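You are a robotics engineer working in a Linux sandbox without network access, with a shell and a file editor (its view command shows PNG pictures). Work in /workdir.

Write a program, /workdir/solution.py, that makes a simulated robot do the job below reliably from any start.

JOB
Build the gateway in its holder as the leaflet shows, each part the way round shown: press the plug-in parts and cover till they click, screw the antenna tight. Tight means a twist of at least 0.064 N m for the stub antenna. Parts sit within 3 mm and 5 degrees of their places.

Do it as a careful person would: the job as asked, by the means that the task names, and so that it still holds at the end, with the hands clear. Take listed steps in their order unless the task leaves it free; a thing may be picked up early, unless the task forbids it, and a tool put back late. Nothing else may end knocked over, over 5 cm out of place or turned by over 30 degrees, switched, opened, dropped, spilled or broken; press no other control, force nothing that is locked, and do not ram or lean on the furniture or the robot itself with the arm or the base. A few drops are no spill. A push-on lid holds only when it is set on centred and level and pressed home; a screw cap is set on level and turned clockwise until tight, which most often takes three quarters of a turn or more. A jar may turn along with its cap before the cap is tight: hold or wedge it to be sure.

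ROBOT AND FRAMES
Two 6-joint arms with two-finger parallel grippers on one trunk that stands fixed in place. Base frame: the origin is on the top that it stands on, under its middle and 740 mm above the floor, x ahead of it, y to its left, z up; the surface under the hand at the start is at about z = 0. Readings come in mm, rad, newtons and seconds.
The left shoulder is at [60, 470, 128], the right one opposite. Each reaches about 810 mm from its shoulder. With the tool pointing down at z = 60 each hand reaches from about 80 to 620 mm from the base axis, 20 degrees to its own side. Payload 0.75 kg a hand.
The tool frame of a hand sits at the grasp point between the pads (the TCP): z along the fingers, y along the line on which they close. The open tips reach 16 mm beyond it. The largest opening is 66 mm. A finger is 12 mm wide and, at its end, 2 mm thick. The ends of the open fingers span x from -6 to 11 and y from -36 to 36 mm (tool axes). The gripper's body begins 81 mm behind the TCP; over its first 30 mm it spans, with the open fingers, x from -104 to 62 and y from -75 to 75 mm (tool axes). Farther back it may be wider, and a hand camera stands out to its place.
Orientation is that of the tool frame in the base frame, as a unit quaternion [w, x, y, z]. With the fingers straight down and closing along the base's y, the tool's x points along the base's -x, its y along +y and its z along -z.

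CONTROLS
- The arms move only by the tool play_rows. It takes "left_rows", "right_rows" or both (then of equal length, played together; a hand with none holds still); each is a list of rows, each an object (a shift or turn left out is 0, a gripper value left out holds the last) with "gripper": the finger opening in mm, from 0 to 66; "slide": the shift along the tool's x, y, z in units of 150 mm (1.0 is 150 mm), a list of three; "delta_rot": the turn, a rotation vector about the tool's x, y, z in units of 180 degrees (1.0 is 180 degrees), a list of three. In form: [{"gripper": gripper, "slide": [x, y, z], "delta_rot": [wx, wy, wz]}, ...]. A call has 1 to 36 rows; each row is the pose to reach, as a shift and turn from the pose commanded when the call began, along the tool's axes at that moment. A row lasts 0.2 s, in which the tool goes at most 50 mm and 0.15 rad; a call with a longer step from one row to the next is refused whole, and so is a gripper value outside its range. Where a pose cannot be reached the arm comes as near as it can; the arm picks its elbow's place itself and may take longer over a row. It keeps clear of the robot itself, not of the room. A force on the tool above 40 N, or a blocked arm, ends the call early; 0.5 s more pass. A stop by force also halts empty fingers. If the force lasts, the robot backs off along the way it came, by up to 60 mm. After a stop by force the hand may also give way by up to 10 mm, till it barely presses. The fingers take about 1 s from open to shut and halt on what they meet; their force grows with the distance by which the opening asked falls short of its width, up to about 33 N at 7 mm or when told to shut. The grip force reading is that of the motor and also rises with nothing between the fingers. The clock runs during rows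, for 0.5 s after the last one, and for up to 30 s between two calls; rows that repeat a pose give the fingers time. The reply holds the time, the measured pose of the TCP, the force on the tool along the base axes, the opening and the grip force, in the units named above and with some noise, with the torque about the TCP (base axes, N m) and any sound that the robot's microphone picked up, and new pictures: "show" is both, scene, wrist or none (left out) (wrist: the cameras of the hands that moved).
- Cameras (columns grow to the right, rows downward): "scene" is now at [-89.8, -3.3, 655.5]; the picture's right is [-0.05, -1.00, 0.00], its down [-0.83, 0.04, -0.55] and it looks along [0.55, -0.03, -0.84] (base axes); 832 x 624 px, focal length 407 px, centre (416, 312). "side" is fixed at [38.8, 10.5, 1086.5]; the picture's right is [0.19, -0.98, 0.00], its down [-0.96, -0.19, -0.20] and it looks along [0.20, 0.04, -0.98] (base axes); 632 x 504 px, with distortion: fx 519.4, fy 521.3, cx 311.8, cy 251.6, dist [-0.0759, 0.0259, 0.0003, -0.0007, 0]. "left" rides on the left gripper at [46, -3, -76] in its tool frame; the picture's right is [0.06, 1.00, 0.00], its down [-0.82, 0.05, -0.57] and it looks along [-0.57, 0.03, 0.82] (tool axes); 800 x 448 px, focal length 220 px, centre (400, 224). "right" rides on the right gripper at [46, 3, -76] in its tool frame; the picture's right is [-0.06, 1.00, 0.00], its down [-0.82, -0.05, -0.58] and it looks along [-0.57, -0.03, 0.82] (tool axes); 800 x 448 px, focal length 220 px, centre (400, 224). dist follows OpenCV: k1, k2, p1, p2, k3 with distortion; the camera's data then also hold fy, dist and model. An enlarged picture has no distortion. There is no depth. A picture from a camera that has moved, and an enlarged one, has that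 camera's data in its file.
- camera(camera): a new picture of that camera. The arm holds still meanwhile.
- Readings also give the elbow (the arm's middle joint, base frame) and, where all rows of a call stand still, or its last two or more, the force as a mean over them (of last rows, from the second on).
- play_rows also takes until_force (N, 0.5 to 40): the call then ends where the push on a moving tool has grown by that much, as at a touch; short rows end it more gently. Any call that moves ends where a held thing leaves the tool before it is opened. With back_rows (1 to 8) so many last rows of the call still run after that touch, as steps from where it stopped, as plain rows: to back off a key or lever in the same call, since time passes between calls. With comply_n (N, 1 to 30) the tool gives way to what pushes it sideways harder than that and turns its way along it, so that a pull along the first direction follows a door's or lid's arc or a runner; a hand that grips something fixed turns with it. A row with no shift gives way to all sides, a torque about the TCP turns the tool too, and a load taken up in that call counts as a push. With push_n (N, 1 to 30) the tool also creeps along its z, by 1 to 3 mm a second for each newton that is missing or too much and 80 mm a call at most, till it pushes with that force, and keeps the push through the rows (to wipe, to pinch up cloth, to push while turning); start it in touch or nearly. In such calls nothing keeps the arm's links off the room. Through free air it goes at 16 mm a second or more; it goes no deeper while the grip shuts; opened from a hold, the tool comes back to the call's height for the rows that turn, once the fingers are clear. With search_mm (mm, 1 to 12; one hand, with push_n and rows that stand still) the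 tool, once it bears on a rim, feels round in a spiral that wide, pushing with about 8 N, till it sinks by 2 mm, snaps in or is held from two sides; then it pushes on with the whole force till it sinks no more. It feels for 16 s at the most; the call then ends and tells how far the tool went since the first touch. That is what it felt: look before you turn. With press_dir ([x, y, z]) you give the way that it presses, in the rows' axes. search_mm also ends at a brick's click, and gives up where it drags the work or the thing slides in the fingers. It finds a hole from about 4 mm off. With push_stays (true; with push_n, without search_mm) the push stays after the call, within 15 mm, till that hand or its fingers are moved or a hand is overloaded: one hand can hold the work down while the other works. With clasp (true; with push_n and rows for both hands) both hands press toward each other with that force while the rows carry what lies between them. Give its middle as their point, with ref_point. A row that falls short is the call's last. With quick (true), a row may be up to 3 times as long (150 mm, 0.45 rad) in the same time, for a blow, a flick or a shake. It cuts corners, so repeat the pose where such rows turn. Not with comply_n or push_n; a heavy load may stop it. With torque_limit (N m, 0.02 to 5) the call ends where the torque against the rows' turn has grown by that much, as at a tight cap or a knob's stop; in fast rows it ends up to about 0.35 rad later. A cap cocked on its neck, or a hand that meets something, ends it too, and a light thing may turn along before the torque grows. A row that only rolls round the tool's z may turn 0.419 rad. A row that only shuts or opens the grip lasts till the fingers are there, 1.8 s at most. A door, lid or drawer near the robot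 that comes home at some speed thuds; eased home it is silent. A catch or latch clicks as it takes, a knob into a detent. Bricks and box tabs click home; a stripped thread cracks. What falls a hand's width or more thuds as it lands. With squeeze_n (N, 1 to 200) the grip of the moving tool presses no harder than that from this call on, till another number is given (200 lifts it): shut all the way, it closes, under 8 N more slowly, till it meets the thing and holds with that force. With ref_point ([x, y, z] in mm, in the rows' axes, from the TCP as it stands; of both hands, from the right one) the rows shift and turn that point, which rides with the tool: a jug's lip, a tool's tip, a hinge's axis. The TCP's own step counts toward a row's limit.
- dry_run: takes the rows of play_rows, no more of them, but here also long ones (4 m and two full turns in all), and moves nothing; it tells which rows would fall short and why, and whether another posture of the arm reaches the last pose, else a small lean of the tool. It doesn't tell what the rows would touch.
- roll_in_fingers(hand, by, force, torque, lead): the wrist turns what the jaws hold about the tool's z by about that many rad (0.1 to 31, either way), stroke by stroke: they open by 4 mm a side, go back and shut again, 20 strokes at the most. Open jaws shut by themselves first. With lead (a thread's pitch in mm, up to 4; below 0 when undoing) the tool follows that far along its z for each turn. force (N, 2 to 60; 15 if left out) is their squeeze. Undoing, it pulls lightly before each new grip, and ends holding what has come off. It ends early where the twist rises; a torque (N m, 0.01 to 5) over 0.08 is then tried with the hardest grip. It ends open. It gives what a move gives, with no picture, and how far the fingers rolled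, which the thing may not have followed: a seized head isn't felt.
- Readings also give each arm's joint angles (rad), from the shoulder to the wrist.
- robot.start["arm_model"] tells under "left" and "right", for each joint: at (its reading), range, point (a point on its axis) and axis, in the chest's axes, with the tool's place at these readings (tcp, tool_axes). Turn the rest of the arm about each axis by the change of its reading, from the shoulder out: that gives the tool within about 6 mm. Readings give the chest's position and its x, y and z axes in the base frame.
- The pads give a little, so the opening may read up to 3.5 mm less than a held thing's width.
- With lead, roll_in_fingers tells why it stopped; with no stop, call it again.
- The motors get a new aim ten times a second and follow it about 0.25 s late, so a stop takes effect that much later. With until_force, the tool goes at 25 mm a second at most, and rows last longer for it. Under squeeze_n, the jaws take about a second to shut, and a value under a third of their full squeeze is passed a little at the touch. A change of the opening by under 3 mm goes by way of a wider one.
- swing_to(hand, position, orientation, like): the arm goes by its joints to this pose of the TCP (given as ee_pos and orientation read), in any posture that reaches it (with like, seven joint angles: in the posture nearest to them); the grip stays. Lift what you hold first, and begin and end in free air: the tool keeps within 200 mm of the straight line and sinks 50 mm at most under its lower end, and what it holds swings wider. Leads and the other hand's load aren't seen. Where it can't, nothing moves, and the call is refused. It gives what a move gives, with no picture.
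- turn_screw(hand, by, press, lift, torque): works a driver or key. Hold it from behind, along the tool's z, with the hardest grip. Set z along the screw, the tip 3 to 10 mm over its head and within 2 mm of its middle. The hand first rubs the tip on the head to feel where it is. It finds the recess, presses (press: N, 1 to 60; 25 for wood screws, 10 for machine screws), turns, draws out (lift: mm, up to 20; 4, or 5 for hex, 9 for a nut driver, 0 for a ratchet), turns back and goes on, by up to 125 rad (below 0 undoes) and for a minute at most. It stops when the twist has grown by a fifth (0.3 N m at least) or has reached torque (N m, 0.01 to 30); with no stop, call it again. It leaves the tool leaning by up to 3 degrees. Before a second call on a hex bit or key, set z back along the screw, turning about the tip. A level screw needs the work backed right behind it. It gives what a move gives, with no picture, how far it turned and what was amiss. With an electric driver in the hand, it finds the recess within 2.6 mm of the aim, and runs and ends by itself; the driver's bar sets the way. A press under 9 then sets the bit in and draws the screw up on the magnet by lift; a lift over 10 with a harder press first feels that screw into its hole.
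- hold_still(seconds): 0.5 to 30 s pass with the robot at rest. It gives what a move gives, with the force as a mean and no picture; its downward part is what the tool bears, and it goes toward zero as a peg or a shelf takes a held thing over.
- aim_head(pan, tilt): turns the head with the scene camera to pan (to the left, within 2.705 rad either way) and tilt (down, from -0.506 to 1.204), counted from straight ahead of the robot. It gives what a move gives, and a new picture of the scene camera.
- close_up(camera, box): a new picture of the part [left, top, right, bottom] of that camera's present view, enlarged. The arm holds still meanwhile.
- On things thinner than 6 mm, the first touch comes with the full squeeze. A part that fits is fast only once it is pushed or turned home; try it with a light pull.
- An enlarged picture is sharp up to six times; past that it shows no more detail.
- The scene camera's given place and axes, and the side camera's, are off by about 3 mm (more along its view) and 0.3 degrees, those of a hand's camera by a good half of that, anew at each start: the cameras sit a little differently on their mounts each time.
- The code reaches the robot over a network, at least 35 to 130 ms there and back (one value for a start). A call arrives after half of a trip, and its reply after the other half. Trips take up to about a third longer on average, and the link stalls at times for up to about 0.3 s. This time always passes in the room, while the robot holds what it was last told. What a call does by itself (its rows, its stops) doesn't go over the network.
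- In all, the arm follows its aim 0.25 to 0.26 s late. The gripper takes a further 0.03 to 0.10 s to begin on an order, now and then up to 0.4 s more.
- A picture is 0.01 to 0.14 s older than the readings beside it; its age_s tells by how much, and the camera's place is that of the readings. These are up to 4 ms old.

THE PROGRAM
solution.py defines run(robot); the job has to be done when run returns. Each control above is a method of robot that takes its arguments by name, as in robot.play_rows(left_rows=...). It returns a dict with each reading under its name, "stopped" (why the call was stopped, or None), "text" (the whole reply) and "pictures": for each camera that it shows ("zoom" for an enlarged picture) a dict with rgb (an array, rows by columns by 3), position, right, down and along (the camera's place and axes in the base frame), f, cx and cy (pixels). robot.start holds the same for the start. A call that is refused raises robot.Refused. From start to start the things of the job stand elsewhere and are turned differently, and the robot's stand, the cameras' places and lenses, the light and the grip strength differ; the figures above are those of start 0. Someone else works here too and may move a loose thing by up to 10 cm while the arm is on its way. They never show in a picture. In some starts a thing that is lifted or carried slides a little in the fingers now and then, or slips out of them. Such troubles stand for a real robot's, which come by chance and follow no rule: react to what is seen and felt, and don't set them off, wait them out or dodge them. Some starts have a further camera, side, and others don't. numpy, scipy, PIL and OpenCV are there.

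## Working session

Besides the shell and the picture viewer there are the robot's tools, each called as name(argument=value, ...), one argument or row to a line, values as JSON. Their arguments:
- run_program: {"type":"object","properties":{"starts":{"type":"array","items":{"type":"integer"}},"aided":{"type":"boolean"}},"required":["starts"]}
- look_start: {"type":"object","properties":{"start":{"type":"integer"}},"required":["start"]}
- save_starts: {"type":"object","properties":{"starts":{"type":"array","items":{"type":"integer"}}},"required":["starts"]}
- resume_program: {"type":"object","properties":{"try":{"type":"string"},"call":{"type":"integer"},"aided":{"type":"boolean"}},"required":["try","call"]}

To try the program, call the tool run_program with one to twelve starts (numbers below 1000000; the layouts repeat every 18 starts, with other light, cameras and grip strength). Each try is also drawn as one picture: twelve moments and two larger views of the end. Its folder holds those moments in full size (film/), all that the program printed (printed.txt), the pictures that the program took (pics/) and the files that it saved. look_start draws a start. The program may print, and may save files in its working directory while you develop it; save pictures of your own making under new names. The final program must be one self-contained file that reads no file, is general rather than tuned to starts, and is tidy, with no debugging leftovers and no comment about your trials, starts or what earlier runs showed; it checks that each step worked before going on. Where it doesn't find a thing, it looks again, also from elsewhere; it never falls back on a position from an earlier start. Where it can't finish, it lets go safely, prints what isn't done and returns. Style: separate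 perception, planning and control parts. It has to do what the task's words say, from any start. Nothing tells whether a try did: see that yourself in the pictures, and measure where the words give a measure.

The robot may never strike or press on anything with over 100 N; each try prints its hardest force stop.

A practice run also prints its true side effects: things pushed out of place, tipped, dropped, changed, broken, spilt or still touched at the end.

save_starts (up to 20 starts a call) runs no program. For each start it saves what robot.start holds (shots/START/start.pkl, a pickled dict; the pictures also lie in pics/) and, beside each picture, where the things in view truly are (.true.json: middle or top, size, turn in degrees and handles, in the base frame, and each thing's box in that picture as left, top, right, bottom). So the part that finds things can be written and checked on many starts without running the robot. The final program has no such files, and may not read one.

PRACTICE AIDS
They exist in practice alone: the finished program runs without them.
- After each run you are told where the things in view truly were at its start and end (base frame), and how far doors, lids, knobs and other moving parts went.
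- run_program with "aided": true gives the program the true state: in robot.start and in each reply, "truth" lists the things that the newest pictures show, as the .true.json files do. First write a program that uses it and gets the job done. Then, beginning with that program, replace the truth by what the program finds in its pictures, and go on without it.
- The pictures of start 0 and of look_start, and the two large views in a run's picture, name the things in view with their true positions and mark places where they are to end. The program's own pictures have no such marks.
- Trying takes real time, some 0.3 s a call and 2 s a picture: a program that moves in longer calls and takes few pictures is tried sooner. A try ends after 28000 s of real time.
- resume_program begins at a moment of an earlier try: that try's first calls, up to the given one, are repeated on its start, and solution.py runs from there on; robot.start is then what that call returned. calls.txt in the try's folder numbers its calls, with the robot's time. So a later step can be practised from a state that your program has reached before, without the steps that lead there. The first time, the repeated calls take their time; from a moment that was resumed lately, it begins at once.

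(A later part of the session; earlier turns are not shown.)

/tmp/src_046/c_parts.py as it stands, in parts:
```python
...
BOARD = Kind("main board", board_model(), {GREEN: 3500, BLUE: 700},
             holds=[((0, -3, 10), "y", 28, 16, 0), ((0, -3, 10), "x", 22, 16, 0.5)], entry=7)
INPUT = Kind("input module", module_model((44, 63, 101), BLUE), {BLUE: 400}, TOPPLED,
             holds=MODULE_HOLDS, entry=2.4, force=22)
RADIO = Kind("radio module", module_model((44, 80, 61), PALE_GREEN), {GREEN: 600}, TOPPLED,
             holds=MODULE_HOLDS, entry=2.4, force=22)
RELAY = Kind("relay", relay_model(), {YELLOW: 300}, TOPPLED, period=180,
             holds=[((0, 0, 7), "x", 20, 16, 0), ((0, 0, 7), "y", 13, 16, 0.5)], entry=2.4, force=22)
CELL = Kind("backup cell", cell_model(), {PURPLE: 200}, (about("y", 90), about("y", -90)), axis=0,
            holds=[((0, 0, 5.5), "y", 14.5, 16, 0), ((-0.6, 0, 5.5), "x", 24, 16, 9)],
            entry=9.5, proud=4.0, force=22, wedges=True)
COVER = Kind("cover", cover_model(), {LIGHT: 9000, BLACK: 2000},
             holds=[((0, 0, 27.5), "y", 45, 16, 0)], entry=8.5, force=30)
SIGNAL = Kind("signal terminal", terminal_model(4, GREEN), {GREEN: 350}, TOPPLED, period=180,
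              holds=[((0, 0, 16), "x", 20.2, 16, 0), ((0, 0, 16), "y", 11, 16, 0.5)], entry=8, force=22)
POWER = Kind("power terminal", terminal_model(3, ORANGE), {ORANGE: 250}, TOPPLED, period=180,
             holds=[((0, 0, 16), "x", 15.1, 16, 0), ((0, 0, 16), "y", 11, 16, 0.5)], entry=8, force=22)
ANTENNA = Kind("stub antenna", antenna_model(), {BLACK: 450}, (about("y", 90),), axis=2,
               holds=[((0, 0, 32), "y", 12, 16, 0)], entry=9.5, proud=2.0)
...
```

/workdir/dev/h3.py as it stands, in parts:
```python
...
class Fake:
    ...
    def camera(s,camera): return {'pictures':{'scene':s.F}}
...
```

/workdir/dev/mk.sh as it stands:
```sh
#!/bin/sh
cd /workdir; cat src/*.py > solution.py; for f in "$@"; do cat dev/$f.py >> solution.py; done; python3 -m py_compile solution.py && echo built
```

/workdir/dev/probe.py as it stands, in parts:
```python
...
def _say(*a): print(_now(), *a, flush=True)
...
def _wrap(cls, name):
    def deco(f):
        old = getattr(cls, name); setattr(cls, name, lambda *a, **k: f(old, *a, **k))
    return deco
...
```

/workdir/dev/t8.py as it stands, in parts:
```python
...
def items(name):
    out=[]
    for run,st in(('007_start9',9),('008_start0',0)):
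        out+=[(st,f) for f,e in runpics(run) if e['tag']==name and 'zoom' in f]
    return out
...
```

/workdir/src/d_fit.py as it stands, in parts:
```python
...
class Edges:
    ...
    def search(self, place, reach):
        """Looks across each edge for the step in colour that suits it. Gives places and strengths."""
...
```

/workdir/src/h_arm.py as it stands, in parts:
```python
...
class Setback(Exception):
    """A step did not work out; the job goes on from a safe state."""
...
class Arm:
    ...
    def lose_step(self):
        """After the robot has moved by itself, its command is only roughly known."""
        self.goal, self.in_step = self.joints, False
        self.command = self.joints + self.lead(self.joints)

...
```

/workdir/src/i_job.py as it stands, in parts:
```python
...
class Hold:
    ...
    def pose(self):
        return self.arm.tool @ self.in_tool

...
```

View /workdir/view/a.png

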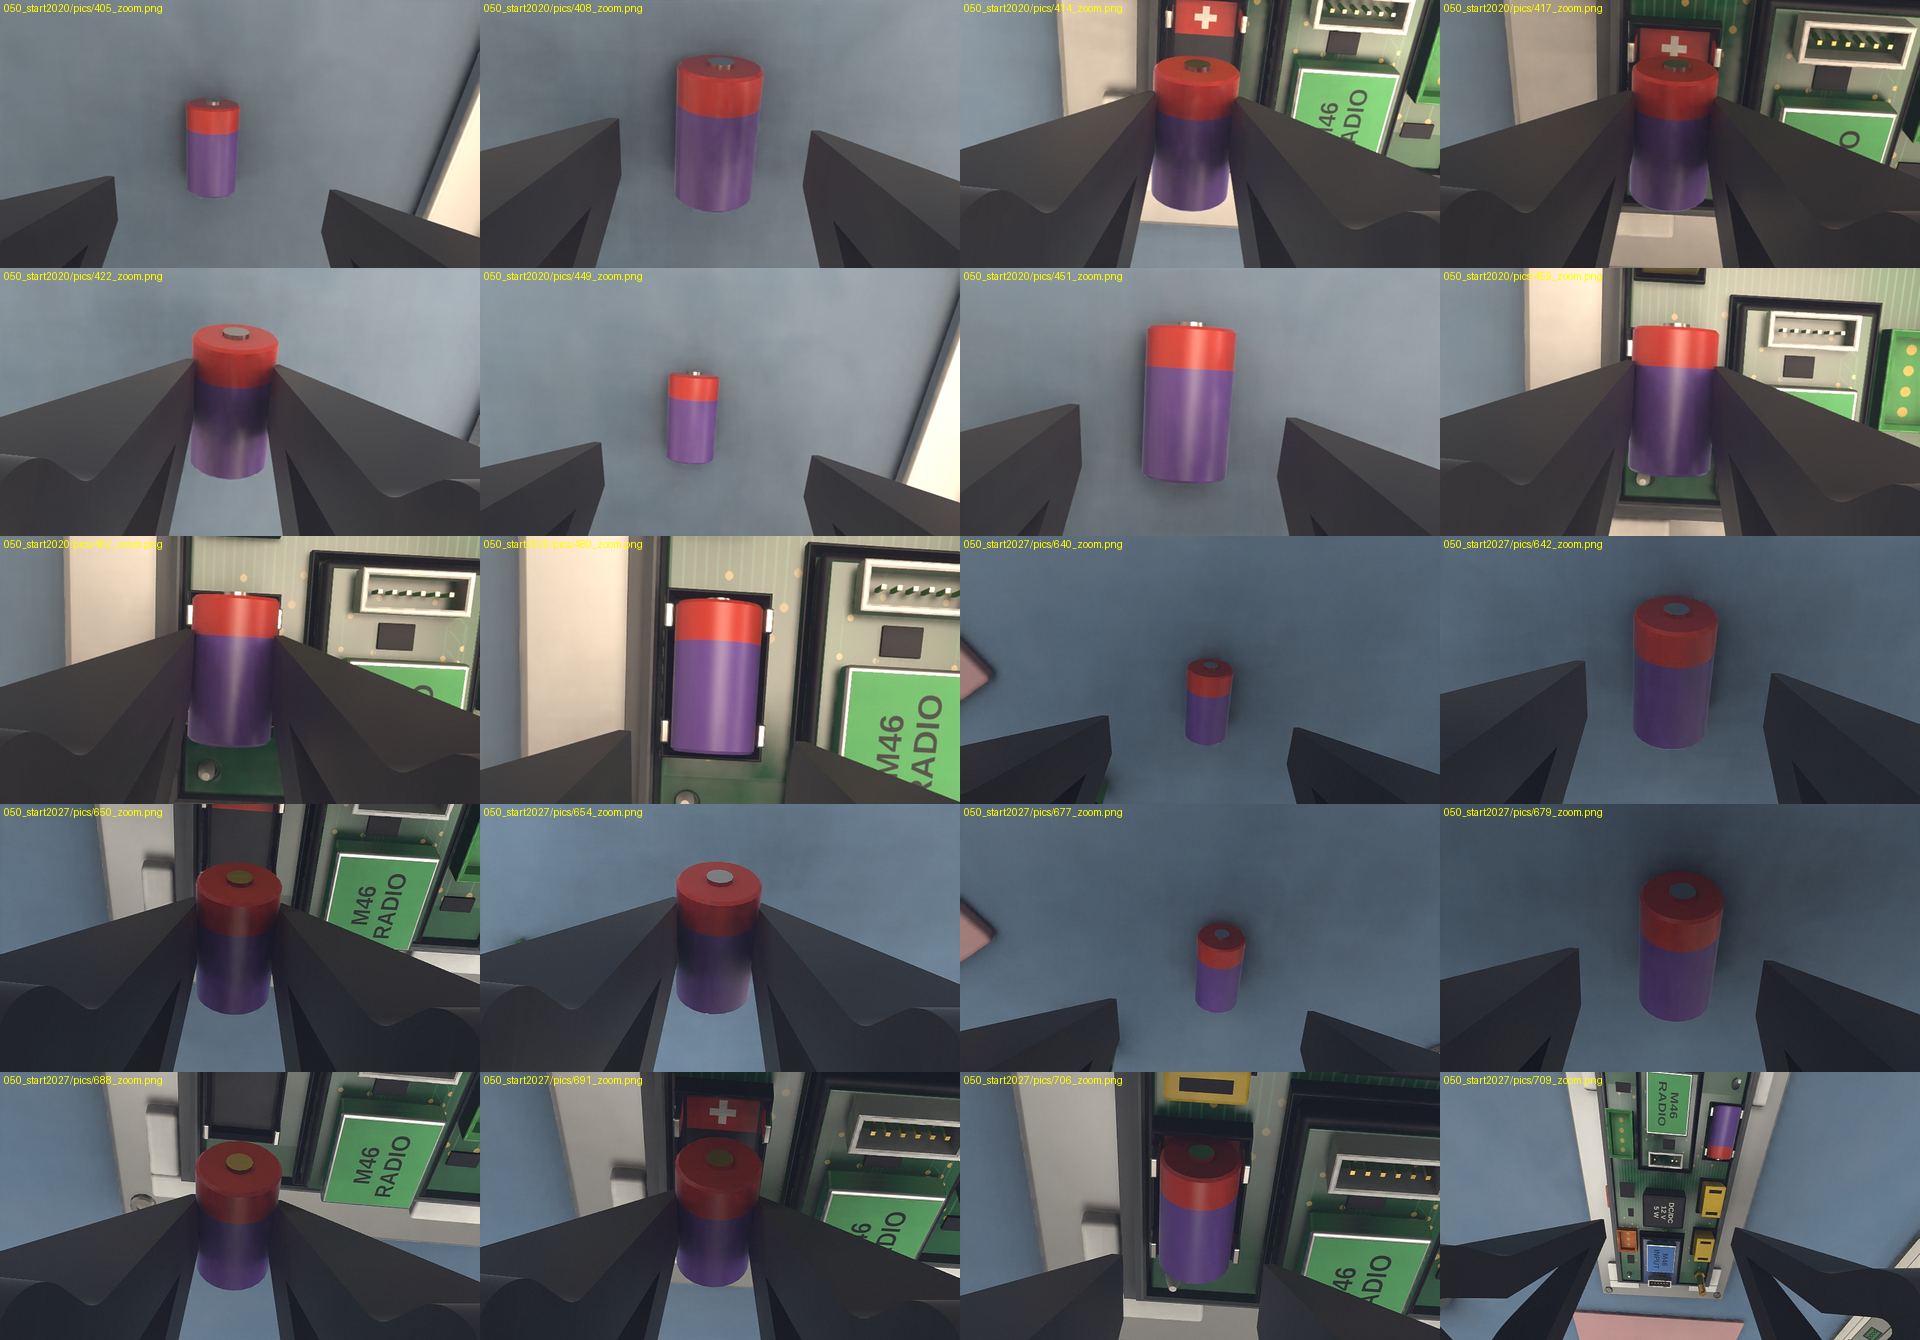

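```bash
cd /workdir; dev/mk.sh probe
```

```text
built
```

run_program(
  starts=[2027,2023],
  aided=true,
)

```text
start 2027: the program ran to its end; ended at 789 s after 1003 calls; force stops 0; side effects: none; picture: runs/051_start2027/film.png
truly, at the start (base frame, mm): main board middle [83.0, 231.0, 16.0], turned -139.0 degrees; radio module middle [27.0, -103.0, 7.0], turned 132.0 degrees; input module middle [338.0, -367.0, 7.0], turned -98.0 degrees; relay middle [494.0, -240.0, 8.0], turned -87.0 degrees; relay middle [271.0, -344.0, 8.0], turned -162.0 degrees; backup cell middle [427.0, 12.0, 7.0], turned 144.0 degrees; gateway cover middle [367.0, 408.0, 19.0], turned -123.0 degrees; signal terminal middle [429.0, -50.0, 13.0], turned 3.0 degrees; power terminal middle [230.0, -116.0, 19.0], turned 97.0 degrees; stub antenna middle [348.0, -228.0, 35.0], turned -92.0 degrees; gateway housing middle [279.0, 100.0, 16.0], turned -90.0 degrees; kitting mat middle [275.0, -151.0, 8.0], turned -92.0 degrees; gateway leaflet middle [605.0, 43.0, 133.0], turned -88.0 degrees
truly, at the end (base frame, mm): main board middle [280.0, 100.0, 33.0], turned -91.0 degrees; radio module middle [277.0, 147.0, 27.0], turned -91.0 degrees; input module middle [276.0, 53.0, 27.0], turned -90.0 degrees; relay middle [309.0, 108.0, 28.0], turned -90.0 degrees; relay middle [309.0, 72.0, 28.0], turned 90.0 degrees; backup cell middle [309.0, 145.0, 27.0], turned -91.0 degrees; gateway cover middle [280.0, 100.0, 35.0], turned -90.0 degrees; signal terminal middle [249.0, 141.0, 33.0], turned -91.0 degrees; power terminal middle [249.0, 71.0, 33.0], turned 89.0 degrees; stub antenna middle [311.0, 39.0, 70.0], turned 178.0 degrees
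00.8   text: heard: snap
602.2  descend [0.1 -0.3 0.0][0.0 -0.0 -0.2] aim -1.3 F [-0.1 1.4 4.3] click
606.3  fixed o083 0.75 n289 [-0.0 -0.1 -1.6][-0.3 0.0 -0.1] doubt [0.20 0.25]
606.3  again o084 0.96 [-0.1 -0.5 1.4][-0.4 0.8 -0.1] TRUE-est [-0.1 1.4 -0.8] yaw 90.0 tilt 0 foot 20.0
606.3 CHECK power terminal True TRUE-est [-0.0 1.0 0.5] yaw 90.0 tilt 0 foot 20.0
606.3 STATE 891
606.3 plan stub antenna [350 -228 3] right w12 open28 tilt40 seat cost 16.1 1.5s
613.5  lying o085 [-1.6 -0.1 0.7] turn 177 lean 0.7 low 3.3
613.5 plan stub antenna [348 -228 3] right w12 open28 tilt40 seat cost 16.4 1.5s
617.8  settle x1 [-0.2 0.7 -0.0][0.3 -0.2 0.0]
617.8  again o086 0.93 [0.1 0.2 1.6][-0.2 -0.2 -0.5] 
622.3  gripped off by [0.7 0.0 0.5] gap 11.0
627.1  held o087 0.92 [-0.7 0.5 0.9][-0.2 -0.2 -0.9] gap 11.0 TRUE-est [1.1 1.7 1.2] yaw -1.0 tilt 1 foot 77.0
627.1  fixed o088 0.81 n98 [-2.2 -1.7 -1.8][0.5 -0.0 0.1] doubt [1.08 0.67]
632.6  settle x1 [0.2 -0.9 1.4][-0.1 -0.3 -0.3]
632.6  held o089 0.92 [0.0 -0.1 -0.2][0.4 -0.0 -0.3] gap 11.0 TRUE-est [-1.2 0.0 -1.6] yaw -2.0 tilt 1 foot 54.0
632.6  fixed o090 0.84 n143 [0.2 0.3 1.3][0.3 0.1 -0.0] doubt [0.53 0.31]
642.2  settle x6 [0.1 -0.6 0.4][0.1 -0.1 0.1]
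648.8  descend [0.2 0.4 0.0][-0.1 -0.1 0.3] aim -2.0 F [0.0 0.1 5.5] -
652.9 STATE 920
652.9 plan stub antenna [313 40 43] left w12 open28 tilt0 seat cost 0.0 0.3s
662.7  fixed o091 0.70 n257 [-1.5 -1.1 1.3][-0.2 -0.3 0.1] doubt [0.34 0.35]
662.7  lying o092 [-1.1 -0.7 -2.6] turn 3 lean 0.6 low 39.9
662.7 plan stub antenna [312 40 40] left w12 open28 tilt0 seat cost 0.2 0.3s
667.5  settle x1 [0.7 0.9 -1.5][0.1 0.2 0.1]
667.5  fixed o093 0.75 n293 [-0.5 0.0 -0.1][0.1 0.2 -0.0] doubt [0.31 0.32]
667.5  again o094 0.85 [0.1 -0.7 2.9][-0.5 0.4 -0.7] TRUE-est [-0.4 0.7 0.1] yaw -1.0 tilt 0 foot 43.0
671.7  settle x1 [0.5 0.4 -0.8][0.1 -0.0 0.0]
682.3  twist 0.070 F [-0.1 0.9 -1.2] squeeze 0.1 gap 24.0
696.0  twist 0.072 F [2.0 -4.3 -0.8] squeeze 33.1 gap 11.0
715.7  twist 0.077 F [1.9 -2.4 -0.6] squeeze 33.6 gap 11.0
735.2  twist 0.077 F [-0.7 0.1 -0.3] squeeze 33.4 gap 11.0
754.8  twist 0.070 F [0.0 0.4 0.2] squeeze 32.7 gap 11.0
774.8  twist 0.229 F [-2.5 3.0 0.4] squeeze 33.2 gap 11.0
779.8  fixed o095 0.63 n83 [1.0 1.1 0.4][-0.6 0.1 -0.0] doubt [0.55 0.53]
779.8  again o096 0.79 [-0.5 0.3 -2.3][0.9 -0.3 -0.4] TRUE-est [-0.3 0.2 2.8] yaw 178.0 tilt 0 foot 41.0
779.8 CHECK stub antenna True TRUE-est [-1.0 -0.0 0.5] yaw 178.0 tilt 0 foot 41.0
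The gateway is built.

start 2023: the program ran to its end; ended at 734 s after 808 calls; force stops 0; side effects: none; picture: runs/051_start2023/film.png
truly, at the start (base frame, mm): main board middle [111.0, 204.0, 16.0], turned -41.0 degrees; radio module middle [129.0, -96.0, 7.0], turned -142.0 degrees; input module middle [253.0, -130.0, 11.0], turned 51.0 degrees; relay middle [249.0, 45.0, 7.0], turned 107.0 degrees; relay middle [225.0, -344.0, 8.0], turned 45.0 degrees; backup cell middle [489.0, -313.0, 11.0], turned 5.0 degrees; gateway cover middle [399.0, 411.0, 19.0], turned -126.0 degrees; signal terminal middle [497.0, -261.0, 6.0], turned -179.0 degrees; power terminal middle [472.0, -109.0, 19.0], turned -117.0 degrees; stub antenna middle [450.0, -290.0, 35.0], turned -90.0 degrees; gateway housing middle [329.0, 50.0, 16.0], turned -90.0 degrees; gateway leaflet middle [647.0, -11.0, 133.0], turned -81.0 degrees; kitting mat middle [375.0, -215.0, 8.0], turned -90.0 degrees
truly, at the end (base frame, mm): main board middle [330.0, 51.0, 33.0], turned -90.0 degrees; radio module middle [327.0, 98.0, 27.0], turned -91.0 degrees; input module middle [327.0, 4.0, 27.0], turned -90.0 degrees; relay middle [360.0, 58.0, 28.0], turned 90.0 degrees; relay middle [359.0, 22.0, 28.0], turned -90.0 degrees; backup cell middle [360.0, 95.0, 27.0], turned -90.0 degrees; gateway cover middle [330.0, 50.0, 35.0], turned -90.0 degrees; signal terminal middle [300.0, 91.0, 33.0], turned -90.0 degrees; power terminal middle [299.0, 21.0, 33.0], turned -90.0 degrees; stub antenna middle [362.0, -11.0, 70.0], turned 26.0 degrees; kitting mat middle [374.0, -215.0, 8.0], turned -90.0 degrees
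1 -0.2 -0.3] aim -2.0 F [0.4 2.3 5.2] -
556.5   text: heard: snap
557.5  bear 6 r0.0 [0.7 -0.4 -0.9][-0.1 -0.2 -0.3] F [2.2 5.9 11.9] click
562.0  fixed o083 0.77 n222 [-0.1 0.2 -2.6][-0.3 -0.0 0.1] doubt [0.24 0.32]
562.0  again o084 0.90 [0.7 -1.0 1.2][0.0 -0.3 -0.2] TRUE-est [-0.6 1.0 -0.7] yaw -90.0 tilt 0 foot 20.0
562.0 CHECK power terminal True TRUE-est [0.0 0.0 0.5] yaw -90.0 tilt 0 foot 20.0
562.0 STATE 699
562.0 plan stub antenna [456 -290 3] right w12 open28 tilt0 seat cost 1.5 1.5s
569.5  lying o085 [-1.7 2.0 3.9] turn 3 lean 0.1 low 6.5
569.5 plan stub antenna [454 -288 7] right w12 open28 tilt0 seat cost 1.8 1.5s
573.6  settle x1 [-1.0 -0.8 1.4][0.2 -0.1 -0.3]
573.6  again o086 0.93 [-0.3 -0.3 0.9][0.0 -0.1 -0.8] 
578.1  gripped off by [-0.1 0.0 0.3] gap 11.2
584.6  held o087 0.81 [-0.3 -0.1 0.1][0.1 0.1 0.1] gap 11.2 TRUE-est [0.1 0.4 -1.0] yaw -154.0 tilt 1 foot 74.0
584.6  fixed o088 0.75 n142 [0.0 0.6 0.1][-0.5 0.5 0.3] doubt [0.83 0.75]
589.2  settle x1 [-0.0 0.4 -0.4][-0.1 -0.0 -0.1]
589.2  held o089 0.84 [-0.1 -0.0 0.7][0.0 0.5 0.2] gap 11.2 TRUE-est [-0.1 1.0 0.1] yaw -154.0 tilt 1 foot 53.0
589.2  fixed o090 0.81 n198 [0.4 -0.4 -0.2][0.2 -0.1 0.0] doubt [0.48 0.45]
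591.5  settle x1 [-0.2 0.1 0.5][0.2 0.2 0.1]
595.4  descend [0.5 0.1 6.7][0.3 -0.1 0.1] aim 2.0 F [2.4 2.9 2.5] -
596.4  centre x1 [0.0 -0.5 8.4][0.1 -0.0 0.0] F [-0.5 -2.1 -0.4] -
600.8  bear 4 r1.5 [-0.4 -2.0 2.8][-0.5 0.2 0.2] F [-4.0 -5.9 -1.3] -
602.4  descend [-0.1 -0.6 0.5][-0.1 0.0 0.2] aim -2.0 F [6.6 10.4 7.3] -
603.3  bear 4 r0.0 [-0.0 -0.7 2.5][-0.0 -0.0 0.2] F [2.5 4.1 5.0] -
612.0  settle x2 [0.6 -0.4 1.6][0.2 -0.1 0.2]
612.0  fixed o091 0.66 n208 [-1.3 0.4 0.9][-0.2 -0.2 -0.0] doubt [0.48 0.52]
612.0  again o092 0.84 [0.9 -0.1 -0.1][0.7 0.5 -1.6] TRUE-est [-0.7 0.1 0.1] yaw 175.0 tilt 0 foot 43.0
618.7  settle x3 [0.8 0.1 -0.7][-0.0 0.2 0.1]
629.1  twist 0.102 F [6.7 9.5 1.7] squeeze 0.0 gap 24.2
642.8  twist 0.110 F [-5.6 -9.4 -0.2] squeeze 33.1 gap 11.2
662.1  twist 0.104 F [3.7 4.7 1.6] squeeze 32.6 gap 10.9
681.5  twist 0.097 F [1.3 1.0 0.2] squeeze 33.1 gap 10.9
701.0  twist 0.115 F [-0.5 -1.6 -0.1] squeeze 33.0 gap 10.9
720.9  twist 0.230 F [-3.2 -5.1 0.4] squeeze 33.3 gap 11.2
725.8  fixed o093 0.63 n192 [1.1 1.5 -0.3][-0.3 0.4 0.1] doubt [0.53 0.56]
725.8  again o094 0.86 [0.2 -0.4 0.5][0.8 -0.3 -1.7] TRUE-est [-0.0 0.8 0.0] yaw 26.0 tilt 0 foot 41.0
725.8 CHECK stub antenna True TRUE-est [0.0 0.0 0.5] yaw 26.0 tilt 0 foot 41.0
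The gateway is built.
```

```bash
cd /workdir; for r in 051_start2027 051_start2023; do echo == $r; awk '/plan backup cell/{p=1} /plan cover/{p=0} p' runs/$r/printed.txt | grep -av "in reach\|would fall" | cut -c1-175; grep -a Setback runs/$r/printed.txt; done
```

```text
== 051_start2027
311.7 plan backup cell [428 13 -1] left w14 open30 tilt10 seat cost 4.5 0.3s
323.6  lying o046 [1.4 -0.8 1.5] turn 1 lean 1.2 low -0.1
323.6 plan backup cell [429 13 0] left w14 open30 tilt10 seat cost 4.9 0.3s
327.7  settle x1 [0.9 1.4 -1.7][0.1 0.3 -0.1]
327.7  again o047 0.87 [0.1 0.0 0.4][-1.0 0.8 0.1] 
330.0  settle x1 [-0.4 -0.1 -1.1][0.1 -0.2 -0.1]
333.6  gripped off by [-1.7 0.0 -1.9] gap 13.2
339.6  held o048 0.86 [0.5 -0.0 0.1][0.2 0.1 -0.4] gap 13.2 TRUE-est [-1.6 -2.1 0.6] yaw -90.0 tilt 1 foot 58.0
339.6  fixed o049 0.63 n190 [1.4 0.2 -0.3][-0.7 0.9 0.0] doubt [0.46 0.46]
343.9  settle x2 [-0.1 -0.0 -0.0][-0.1 -0.1 0.1]
343.9  held o050 0.79 [-0.0 0.0 0.1][0.3 0.0 -0.2] gap 13.2 TRUE-est [0.1 -1.2 -0.6] yaw -90.0 tilt 1 foot 33.0
343.9  fixed o051 0.68 n215 [-0.0 -0.6 0.9][-0.1 -0.1 -0.1] doubt [0.27 0.29]
347.4  settle x2 [-0.5 0.3 0.8][-0.0 -0.2 -0.1]
352.5  descend [-0.4 -1.0 0.4][-0.2 -0.1 0.1] aim -2.0 F [0.6 -1.2 6.2] -
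353.5  centre x1 [-0.5 -0.1 4.2][-0.2 -0.1 -0.1] F [5.5 -9.0 0.7] -
354.5  bear 6 r0.0 [-0.4 0.2 3.6][-0.2 -0.2 0.3] F [-2.6 3.6 9.3] -
355.5  bear 10 r0.0 [-0.6 -0.0 3.6][-0.1 -0.1 0.3] F [-0.4 0.2 15.0] -
356.5  bear 14 r0.0 [-0.6 -0.1 3.5][-0.1 -0.1 0.3] F [-1.9 1.7 19.2] -
357.5  bear 18 r0.0 [-0.5 -0.2 3.5][-0.2 -0.2 0.3] F [-1.6 3.0 22.9] -
358.5  bear 22 r0.0 [-0.4 -0.3 3.5][-0.2 -0.2 0.3] F [-1.4 0.0 27.7] -
362.9  bear 8 r1.2 [-0.2 -0.6 3.5][-0.2 -0.0 0.2] F [-1.8 2.8 12.7] -
363.9  bear 6 r0.0 [-0.2 -0.5 3.5][-0.1 -0.1 0.2] F [-0.2 0.2 10.1] -
364.9  bear 10 r0.0 [-0.2 -0.5 3.5][-0.1 -0.1 0.2] F [0.1 -0.6 16.3] -
365.9  bear 14 r0.0 [-0.1 -0.6 3.5][-0.2 -0.2 0.1] F [-2.5 3.0 17.9] -
366.9  bear 18 r0.0 [-0.1 -0.6 3.5][-0.2 -0.2 0.1] F [-2.1 2.4 24.3] -
367.9  bear 22 r0.0 [-0.0 -0.6 3.5][-0.2 -0.2 0.1] F [-3.4 3.7 28.7] -
Setback with the backup cell: it does not click
379.6 SURVEY backup  [308 144 35] | cover [369 410 19] | signal  [431 -50 11] lean98 | power t [231 -116 16] | stub an [350 -228 32]
379.6 STATE 650
379.6 plan backup cell [308 143 28] left w14 open24 tilt0 seat cost 1.7 0.4s
389.0  fixed o052 0.76 n516 [-0.1 2.1 -0.5][0.2 -0.6 0.3] doubt [0.20 0.22]
393.3  fixed o053 0.60 n185 [0.5 -1.3 -0.1][0.2 0.8 -0.3] doubt [0.45 0.45]
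393.3  lying o054 [1.8 0.4 -2.9] turn 2 lean 1.2 low 24.6
393.3 plan backup cell [310 144 25] left w14 open24 tilt0 seat cost 3.7 0.4s
398.0  settle x1 [0.0 0.1 0.5][-0.2 0.1 0.1]
398.0  again o055 0.70 [-0.4 0.4 0.5][0.1 0.4 0.1] TRUE-est [0.4 -0.6 -0.5] yaw -90.0 tilt 1 foot 25.0
402.4  gripped off by [1.1 0.0 -0.8] gap 13.2
405.0  descend [-0.6 -1.4 1.2][-0.3 -0.2 0.1] aim -2.0 F [-1.7 0.7 1.5] -
410.0  centre x5 [-0.2 -0.6 5.0][-0.2 -0.0 -0.3] F [5.6 -10.4 -0.4] -
410.9  bear 6 r0.0 [-0.5 -0.1 4.4][-0.1 -0.1 -0.1] F [-1.6 2.1 8.2] -
411.9  bear 10 r0.0 [-0.7 0.3 3.3][0.0 0.1 -0.2] F [2.5 -2.1 12.8] -
412.9  centre x1 [-0.3 -0.0 3.1][0.4 0.3 -0.0] F [-5.9 7.2 4.8] -
412.9   text: heard: snap
413.9  bear 14 r0.0 [-0.1 0.7 -0.1][0.3 0.2 0.0] F [4.2 -3.6 15.9] click
418.3  fixed o056 0.62 n189 [-0.1 1.3 -0.6][-0.2 0.1 0.4] doubt [0.42 0.41]
418.3  again o057 0.84 [-0.3 0.0 -0.0][-0.6 0.6 -0.1] TRUE-est [0.2 0.7 -0.2] yaw -90.0 tilt 2 foot 20.0
418.3 CHECK backup cell True TRUE-est [0.0 0.8 -0.2] yaw -90.0 tilt 2 foot 20.0
418.3 STATE 676
Setback with the backup cell: it does not click
== 051_start2023
281.4 plan backup cell [491 -313 3] right w14 open30 tilt10 STAGE[175 70 -0] cost 7.9 2.0s
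290.8  lying o046 [0.0 0.7 0.5] turn 2 lean 19.7 low -0.7
290.8 plan backup cell [491 -313 3] right w14 open30 tilt10 STAGE[175 70 -0] cost 8.1 1.9s
297.8  settle x1 [0.5 -0.3 0.6][0.0 -0.4 0.1]
297.8  again o047 0.90 [0.1 0.4 0.2][1.8 -0.2 -0.7] 
302.0  gripped off by [0.5 0.0 3.7] gap 12.2
309.2  held o048 0.89 [0.0 0.1 -0.3][-0.9 0.3 0.3] gap 12.2 TRUE-est [1.0 0.6 1.2] yaw 29.0 tilt 1 foot 28.0
319.6  descend [1.4 0.6 -0.9][0.2 -0.1 -0.5] aim -7.5 F [-0.4 1.0 10.6] -
323.8 STATE 465
323.8 plan backup cell [177 71 -1] left w14 open30 tilt0 seat cost 1.7 0.4s
334.3  lying o049 [-1.3 -2.8 -0.4] turn 1 lean 1.1 low -1.5
334.3 plan backup cell [176 68 -1] left w14 open30 tilt0 seat cost 1.7 0.4s
338.2  settle x1 [0.4 0.6 0.4][0.0 -0.1 -0.2]
338.2  again o050 0.81 [-0.1 0.3 -0.3][-0.5 -0.5 -0.3] 
343.0  gripped off by [-1.0 0.0 0.3] gap 13.3
350.5  held o051 0.86 [0.2 0.1 -0.5][-0.4 0.1 -0.1] gap 13.3 TRUE-est [1.0 -1.2 1.0] yaw -90.0 tilt 4 foot 58.0
350.5  fixed o052 0.64 n208 [-0.1 -0.8 0.1][0.3 -0.0 0.0] doubt [0.39 0.40]
353.5  settle x1 [-0.0 -0.1 0.3][-0.1 0.1 0.4]
353.5  held o053 0.79 [-0.2 0.0 0.4][0.9 0.0 -0.0] gap 13.3 TRUE-est [1.2 -2.3 0.4] yaw -90.0 tilt 4 foot 33.0
353.5  fixed o054 0.63 n215 [-0.4 0.3 0.1][-0.4 0.1 -0.0] doubt [0.27 0.28]
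357.0  settle x2 [-0.5 -0.2 -0.6][-0.1 -0.2 -0.1]
362.3  descend [-0.2 -1.1 0.2][-0.2 -0.1 -0.2] aim -2.0 F [0.2 -1.4 6.0] -
363.4  centre x1 [-0.3 -0.0 4.3][-0.1 0.1 0.1] F [5.4 -8.9 0.3] -
364.3  bear 6 r0.0 [-0.4 0.3 3.4][-0.1 0.2 0.1] F [0.0 0.5 9.2] -
365.3  bear 10 r0.0 [-0.6 0.6 1.4][0.1 0.4 0.2] F [-1.9 3.2 12.3] -
367.2  centre x2 [0.0 0.3 1.5][0.3 0.2 -0.0] F [-5.3 7.8 6.3] -
368.2  bear 14 r0.0 [-0.0 -0.1 1.1][0.0 0.2 0.1] F [2.9 -2.5 20.3] -
369.2  bear 18 r0.0 [-0.0 -0.0 1.0][0.0 0.2 0.1] F [1.2 -2.0 23.3] -
370.1  bear 22 r0.0 [-0.1 -0.1 0.8][0.0 0.2 0.1] F [4.4 -5.2 29.3] -
374.5  bear 8 r1.2 [-0.4 0.2 1.1][-0.0 0.1 0.2] F [-1.1 2.5 13.5] -
375.5  bear 6 r0.0 [-0.4 0.2 1.1][-0.0 0.1 0.2] F [-0.5 1.1 10.8] -
376.5  bear 10 r0.0 [-0.4 0.2 1.1][0.0 0.2 0.2] F [-3.7 2.6 14.1] -
377.4  bear 14 r0.0 [-0.4 0.2 1.0][0.0 0.2 0.2] F [-0.2 0.9 18.1] -
378.4  bear 18 r0.0 [-0.5 0.1 0.9][-0.1 0.2 0.2] F [2.4 -1.7 24.2] -
379.4  bear 22 r0.0 [-0.5 0.0 0.8][-0.1 0.2 0.2] F [2.3 -2.2 29.5] -
Setback with the backup cell: it does not click
390.7 SURVEY backup  [358 94 35] | cover [399 412 19] | signal  [498 -259 8] lean91 | power t [478 -109 15] | stub an [456 -290 32]
390.7 STATE 531
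390.7 plan backup cell [358 93 28] left w14 open24 tilt0 seat cost 1.7 0.4s
400.2  fixed o055 0.73 n494 [1.8 -1.4 0.6][0.6 0.8 0.2] doubt [0.21 0.23]
404.5  fixed o056 0.60 n197 [-0.6 0.8 -0.7][0.1 -0.7 -0.2] doubt [0.45 0.45]
404.5  lying o057 [3.4 0.4 -4.1] turn 5 lean 2.3 low 23.5
404.5 plan backup cell [361 93 24] left w14 open24 tilt0 seat cost 3.8 0.4s
409.1  settle x1 [-0.0 -1.6 0.5][-0.0 0.3 0.2]
409.1  again o058 0.74 [-0.7 1.4 -0.9][1.0 1.1 0.2] TRUE-est [1.5 -2.0 -0.3] yaw -90.0 tilt 3 foot 22.0
411.1  settle x1 [0.0 -0.2 -0.1][0.2 0.0 -0.2]
414.8  gripped off by [-0.3 0.0 -0.3] gap 13.3
416.0  descend [-0.6 0.3 -1.0][-0.0 0.1 -0.1] aim -2.0 F [-6.6 10.0 2.1] -
417.0  bear 6 r0.0 [-0.8 0.3 2.3][0.1 0.1 -0.1] F [-1.7 1.8 9.0] -
419.9  centre x3 [-0.6 0.2 2.3][0.3 0.3 -0.1] F [-6.5 6.7 5.8] -
420.9  bear 10 r0.0 [-0.7 -0.1 2.0][-0.0 0.1 0.0] F [1.3 -2.3 15.2] -
421.9  bear 14 r0.0 [-0.8 -0.0 1.5][-0.3 -0.0 -0.0] F [1.7 -1.5 15.2] -
421.9   text: heard: snap
423.0  centre x1 [-0.5 0.5 -0.1][0.3 0.5 0.0] F [-4.5 4.0 3.8] click
426.9  fixed o059 0.61 n200 [0.0 0.4 0.3][-0.0 -0.2 -0.0] doubt [0.45 0.42]
426.9  again o060 0.84 [-0.4 0.2 -0.9][-0.9 1.1 -0.2] TRUE-est [1.2 -1.4 0.6] yaw -90.0 tilt 2 foot 20.0
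426.9 CHECK backup cell True TRUE-est [1.0 -1.2 -0.2] yaw -90.0 tilt 2 foot 20.0
426.9 STATE 555
Setback with the backup cell: it does not click
```

```bash
cd /workdir; python3 - <<'EOF'
import glob,re,numpy as np
for f in sorted(glob.glob('runs/0[345]*/printed.txt')):
    if f<'runs/041': continue
    last=''
    for l in open(f,errors='ignore'):
        if ' plan ' in l: last=l.split('plan ')[1][:14]
        m=re.search(r'held (o\d+) ([\d.]+) \[([^\]]*)\]\[([^\]]*)\]',l)
        if m:
            d=np.array(m.group(3).split(),float); a=np.array(m.group(4).split(),float)
            if np.linalg.norm(d)>2.0 or np.linalg.norm(a)>4 or float(m.group(2))<0.6: print(f.split('/')[1],last,l.strip()[:140])
EOF
grep -ah "text:" runs/04*/printed.txt runs/05*/printed.txt | sed 's/^ *[0-9.]* *text: //' | sed 's/[0-9.]\+/N/g' | cut -c1-110 | sort | uniq -c | sort -rn | head -20
```

```text
041_start5 cover [323 259 305.9  held o022 0.65 [1.7 2.1 -1.9][-4.0 2.0 -1.0] gap 44.0 TRUE-est [0.4 1.5 -1.1] yaw -90.0 tilt 1 foot 27.0
042_start11 input module [ 98.4  held o013 0.80 [0.0 -0.0 3.0][0.2 -1.5 0.1] gap 21.8 TRUE-est [0.7 -1.9 0.2] yaw -90.0 tilt 2 foot 45.0
042_start11 radio module [ 323.2  held o031 0.69 [2.8 0.2 -1.9][-2.2 6.9 -0.7] gap 21.8 TRUE-est [0.9 2.5 -1.6] yaw -90.0 tilt 1 foot 24.0
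046_start1014 relay [56 -344 249.1  held o038 0.70 [-1.4 1.0 -0.1][-3.9 -3.3 -0.9] gap 19.0 TRUE-est [0.3 0.8 1.0] yaw 90.0 tilt 3 foot 48.0
046_start1014 power terminal 464.7  held o072 0.65 [1.2 2.0 -0.8][-4.3 1.8 -1.9] gap 14.2 TRUE-est [-2.3 2.6 -0.7] yaw 90.0 tilt 1 foot 33.0
046_start1014 power terminal 503.9  held o074 0.64 [-0.8 -1.1 1.5][2.0 -0.1 0.7] gap 14.2 TRUE-est [-1.2 1.4 -0.3] yaw 88.0 tilt 5 foot 30.0
046_start1016 backup cell [6 362.6  held o048 0.84 [-0.5 0.2 2.3][-1.5 1.2 0.3] gap 13.0 TRUE-est [1.2 -3.9 -0.3] yaw -150.0 tilt 6 foot 26.0
046_start1023 backup cell [6 264.9  held o045 0.75 [0.2 -0.8 2.7][1.8 9.0 0.4] gap 24.0 TRUE-est [0.2 -1.9 1.4] yaw -89.0 tilt 7 foot 53.0
046_start1023 power terminal 489.3  held o077 0.58 [-0.0 -0.0 -0.1][-0.0 -0.1 0.1] gap 14.1 TRUE-est [-0.5 0.5 -0.6] yaw -90.0 tilt 2 foot 30.0
047_start1018 radio module [ 183.2  held o023 0.84 [6.3 -0.4 3.6][0.7 -0.4 0.2] gap 21.8 TRUE-est [4.0 -6.6 0.7] yaw 119.0 tilt 0 foot 27.0
047_start1018 power terminal 637.0  held o082 0.55 [0.0 -0.0 0.3][0.0 0.4 -0.0] gap 14.1 TRUE-est [-0.5 -0.8 -1.1] yaw -90.0 tilt 1 foot 29.0
047_start1020 input module [ 118.8  held o015 0.57 [2.7 -0.5 -2.7][1.0 5.7 0.0] gap 21.8 TRUE-est [-0.6 -2.0 -2.3] yaw -90.0 tilt 0 foot 27.0
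048_start1022 main board [29 49.9  held o006 0.82 [-1.2 -0.1 5.0][0.3 -1.6 -0.1] gap 27.0 TRUE-est [-0.3 -0.8 2.9] yaw -90.0 tilt 2 foot 43.0
048_start1022 backup cell [5 269.8  held o045 0.84 [-0.4 -0.1 3.0][0.6 -1.0 -0.2] gap 13.3 TRUE-est [0.5 -1.5 3.7] yaw -179.0 tilt 3 foot 28.0
048_start1025 stub antenna [ 487.8  held o080 0.87 [-0.3 -0.1 3.5][0.0 0.8 0.4] gap 11.1 TRUE-est [2.2 -0.3 -0.5] yaw 171.0 tilt 0 foot 73.0
051_start2027 signal termina 540.4  held o073 0.59 [0.1 -0.1 0.1][0.1 0.3 0.0] gap 19.0 TRUE-est [0.0 0.8 -1.5] yaw -90.0 tilt 1 foot 32.0
    334 every row is in reach
    125 heard: snap
     26 right hand would fall short: row N (row N: the arm would meet the robot's body; short by N mm and N rad; anoth
     16 right hand would fall short: row N, N, N, N, N (row N: the arm would meet the other arm; short by N mm and N r
     14 left hand would fall short: row N, N (row N: the arm would meet the robot's body; short by N mm and N rad; ano
      8 right hand would fall short: row N, N, N, N (row N: the arm would meet the other arm; short by N mm and N rad;
      7 right hand would fall short: row N, N, N (row N: the arm would meet the robot's body; short by N mm and N rad;
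      7 left hand would fall short: row N, N, N, N (row N: the arm would meet the other arm; short by N mm and N rad; 
      6 right hand would fall short: row N, N (row N: the arm would meet the other arm; short by N mm and N rad; no cl
      4 right hand would fall short: row N, N, N, N, N (row N: the arm would meet the robot's body; short by N mm and 
      4 right hand would fall short: row N, N, N (row N: the arm would meet the other arm; short by N mm and N rad; no
      3 left hand would fall short: row N, N (row N: the arm would meet the robot's body; short by N mm and N rad; no 
      2 right hand would fall short: row N (row N: the arm would meet the other arm; short by N mm and N rad; no clear
      2 left hand would fall short: row N, N, N, N, N (row N: the arm would meet the other arm; short by N mm and N ra
      2 left hand would fall short: row N, N, N, N (row N: the arm would meet the robot's body; short by N mm and N ra
      2 left hand would fall short: row N, N, N (row N: the arm would meet the other arm; short by N mm and N rad; no 
      2 left hand would fall short: row N (row N: the arm would meet the robot's body; short by N mm and N rad; anothe
      1 right hand would fall short: row N, N, N (row N: the arm would meet the other arm; short by N mm and N rad; an
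      1 right hand would fall short: row N, N (row N: the arm would meet the robot's body; short by N mm and N rad; no
      1 right hand would fall short: row N, N (row N: the arm would meet the other arm; short by N mm and N rad; anoth
```

```bash
cd /workdir; cat > dev/x13.py <<'EOF'
# fault injection: drop parts in mid carry
_DROP = {}
@_wrap(Job, 'do')
def _(old, s):
    rng = np.random.default_rng(int(s.robot.start['pictures']['scene']['rgb'].sum()) % 100003)
    kinds = [BOARD, INPUT, RADIO, RELAY, CELL, COVER, SIGNAL, POWER, ANTENNA]
    for i in rng.choice(len(kinds), 4, replace=False): _DROP[kinds[i]] = rng.uniform(0.05, 1.0)
    _say('WILL DROP', {k.name: round(f, 2) for k, f in _DROP.items()})
    old(s)
@_wrap(Arm, 'play')
def _(old, s, commands, gap=None, **k):
    h = _S['job'].hold
    if h is not None and h.arm is s and k.get('quick') and h.kind in _DROP and len(commands) > 2:
        n = max(1, int(len(commands) * _DROP.pop(h.kind)))
        old(s, commands[:n], gap, **k)
        old(s, [s.command], min(66, s.gap + 14)); old(s, [s.command], 0)
        _say('DROPPED', h.kind.name, _v(h.pose[:3, 3], 0))
        s.lose_step(); raise Setback('the part left the tool')
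    return old(s, commands, gap, **k)
@_wrap(Job, 'survey')
def _(old, s, *a):
    old(s, *a)
    s.robot.camera(camera='scene')
    _say('TRUTH', ' | '.join('%s %s tilt %s' % (t['name'][:9], _v(t['centre'], 0), t['tilt']) for t in _S['truth'] if any(_NAMES.get(p.kind.name, p.kind.name) == t['name'] and not p.fitted for p in s.parts)))
EOF
dev/mk.sh probe x13
```

```text
built
```

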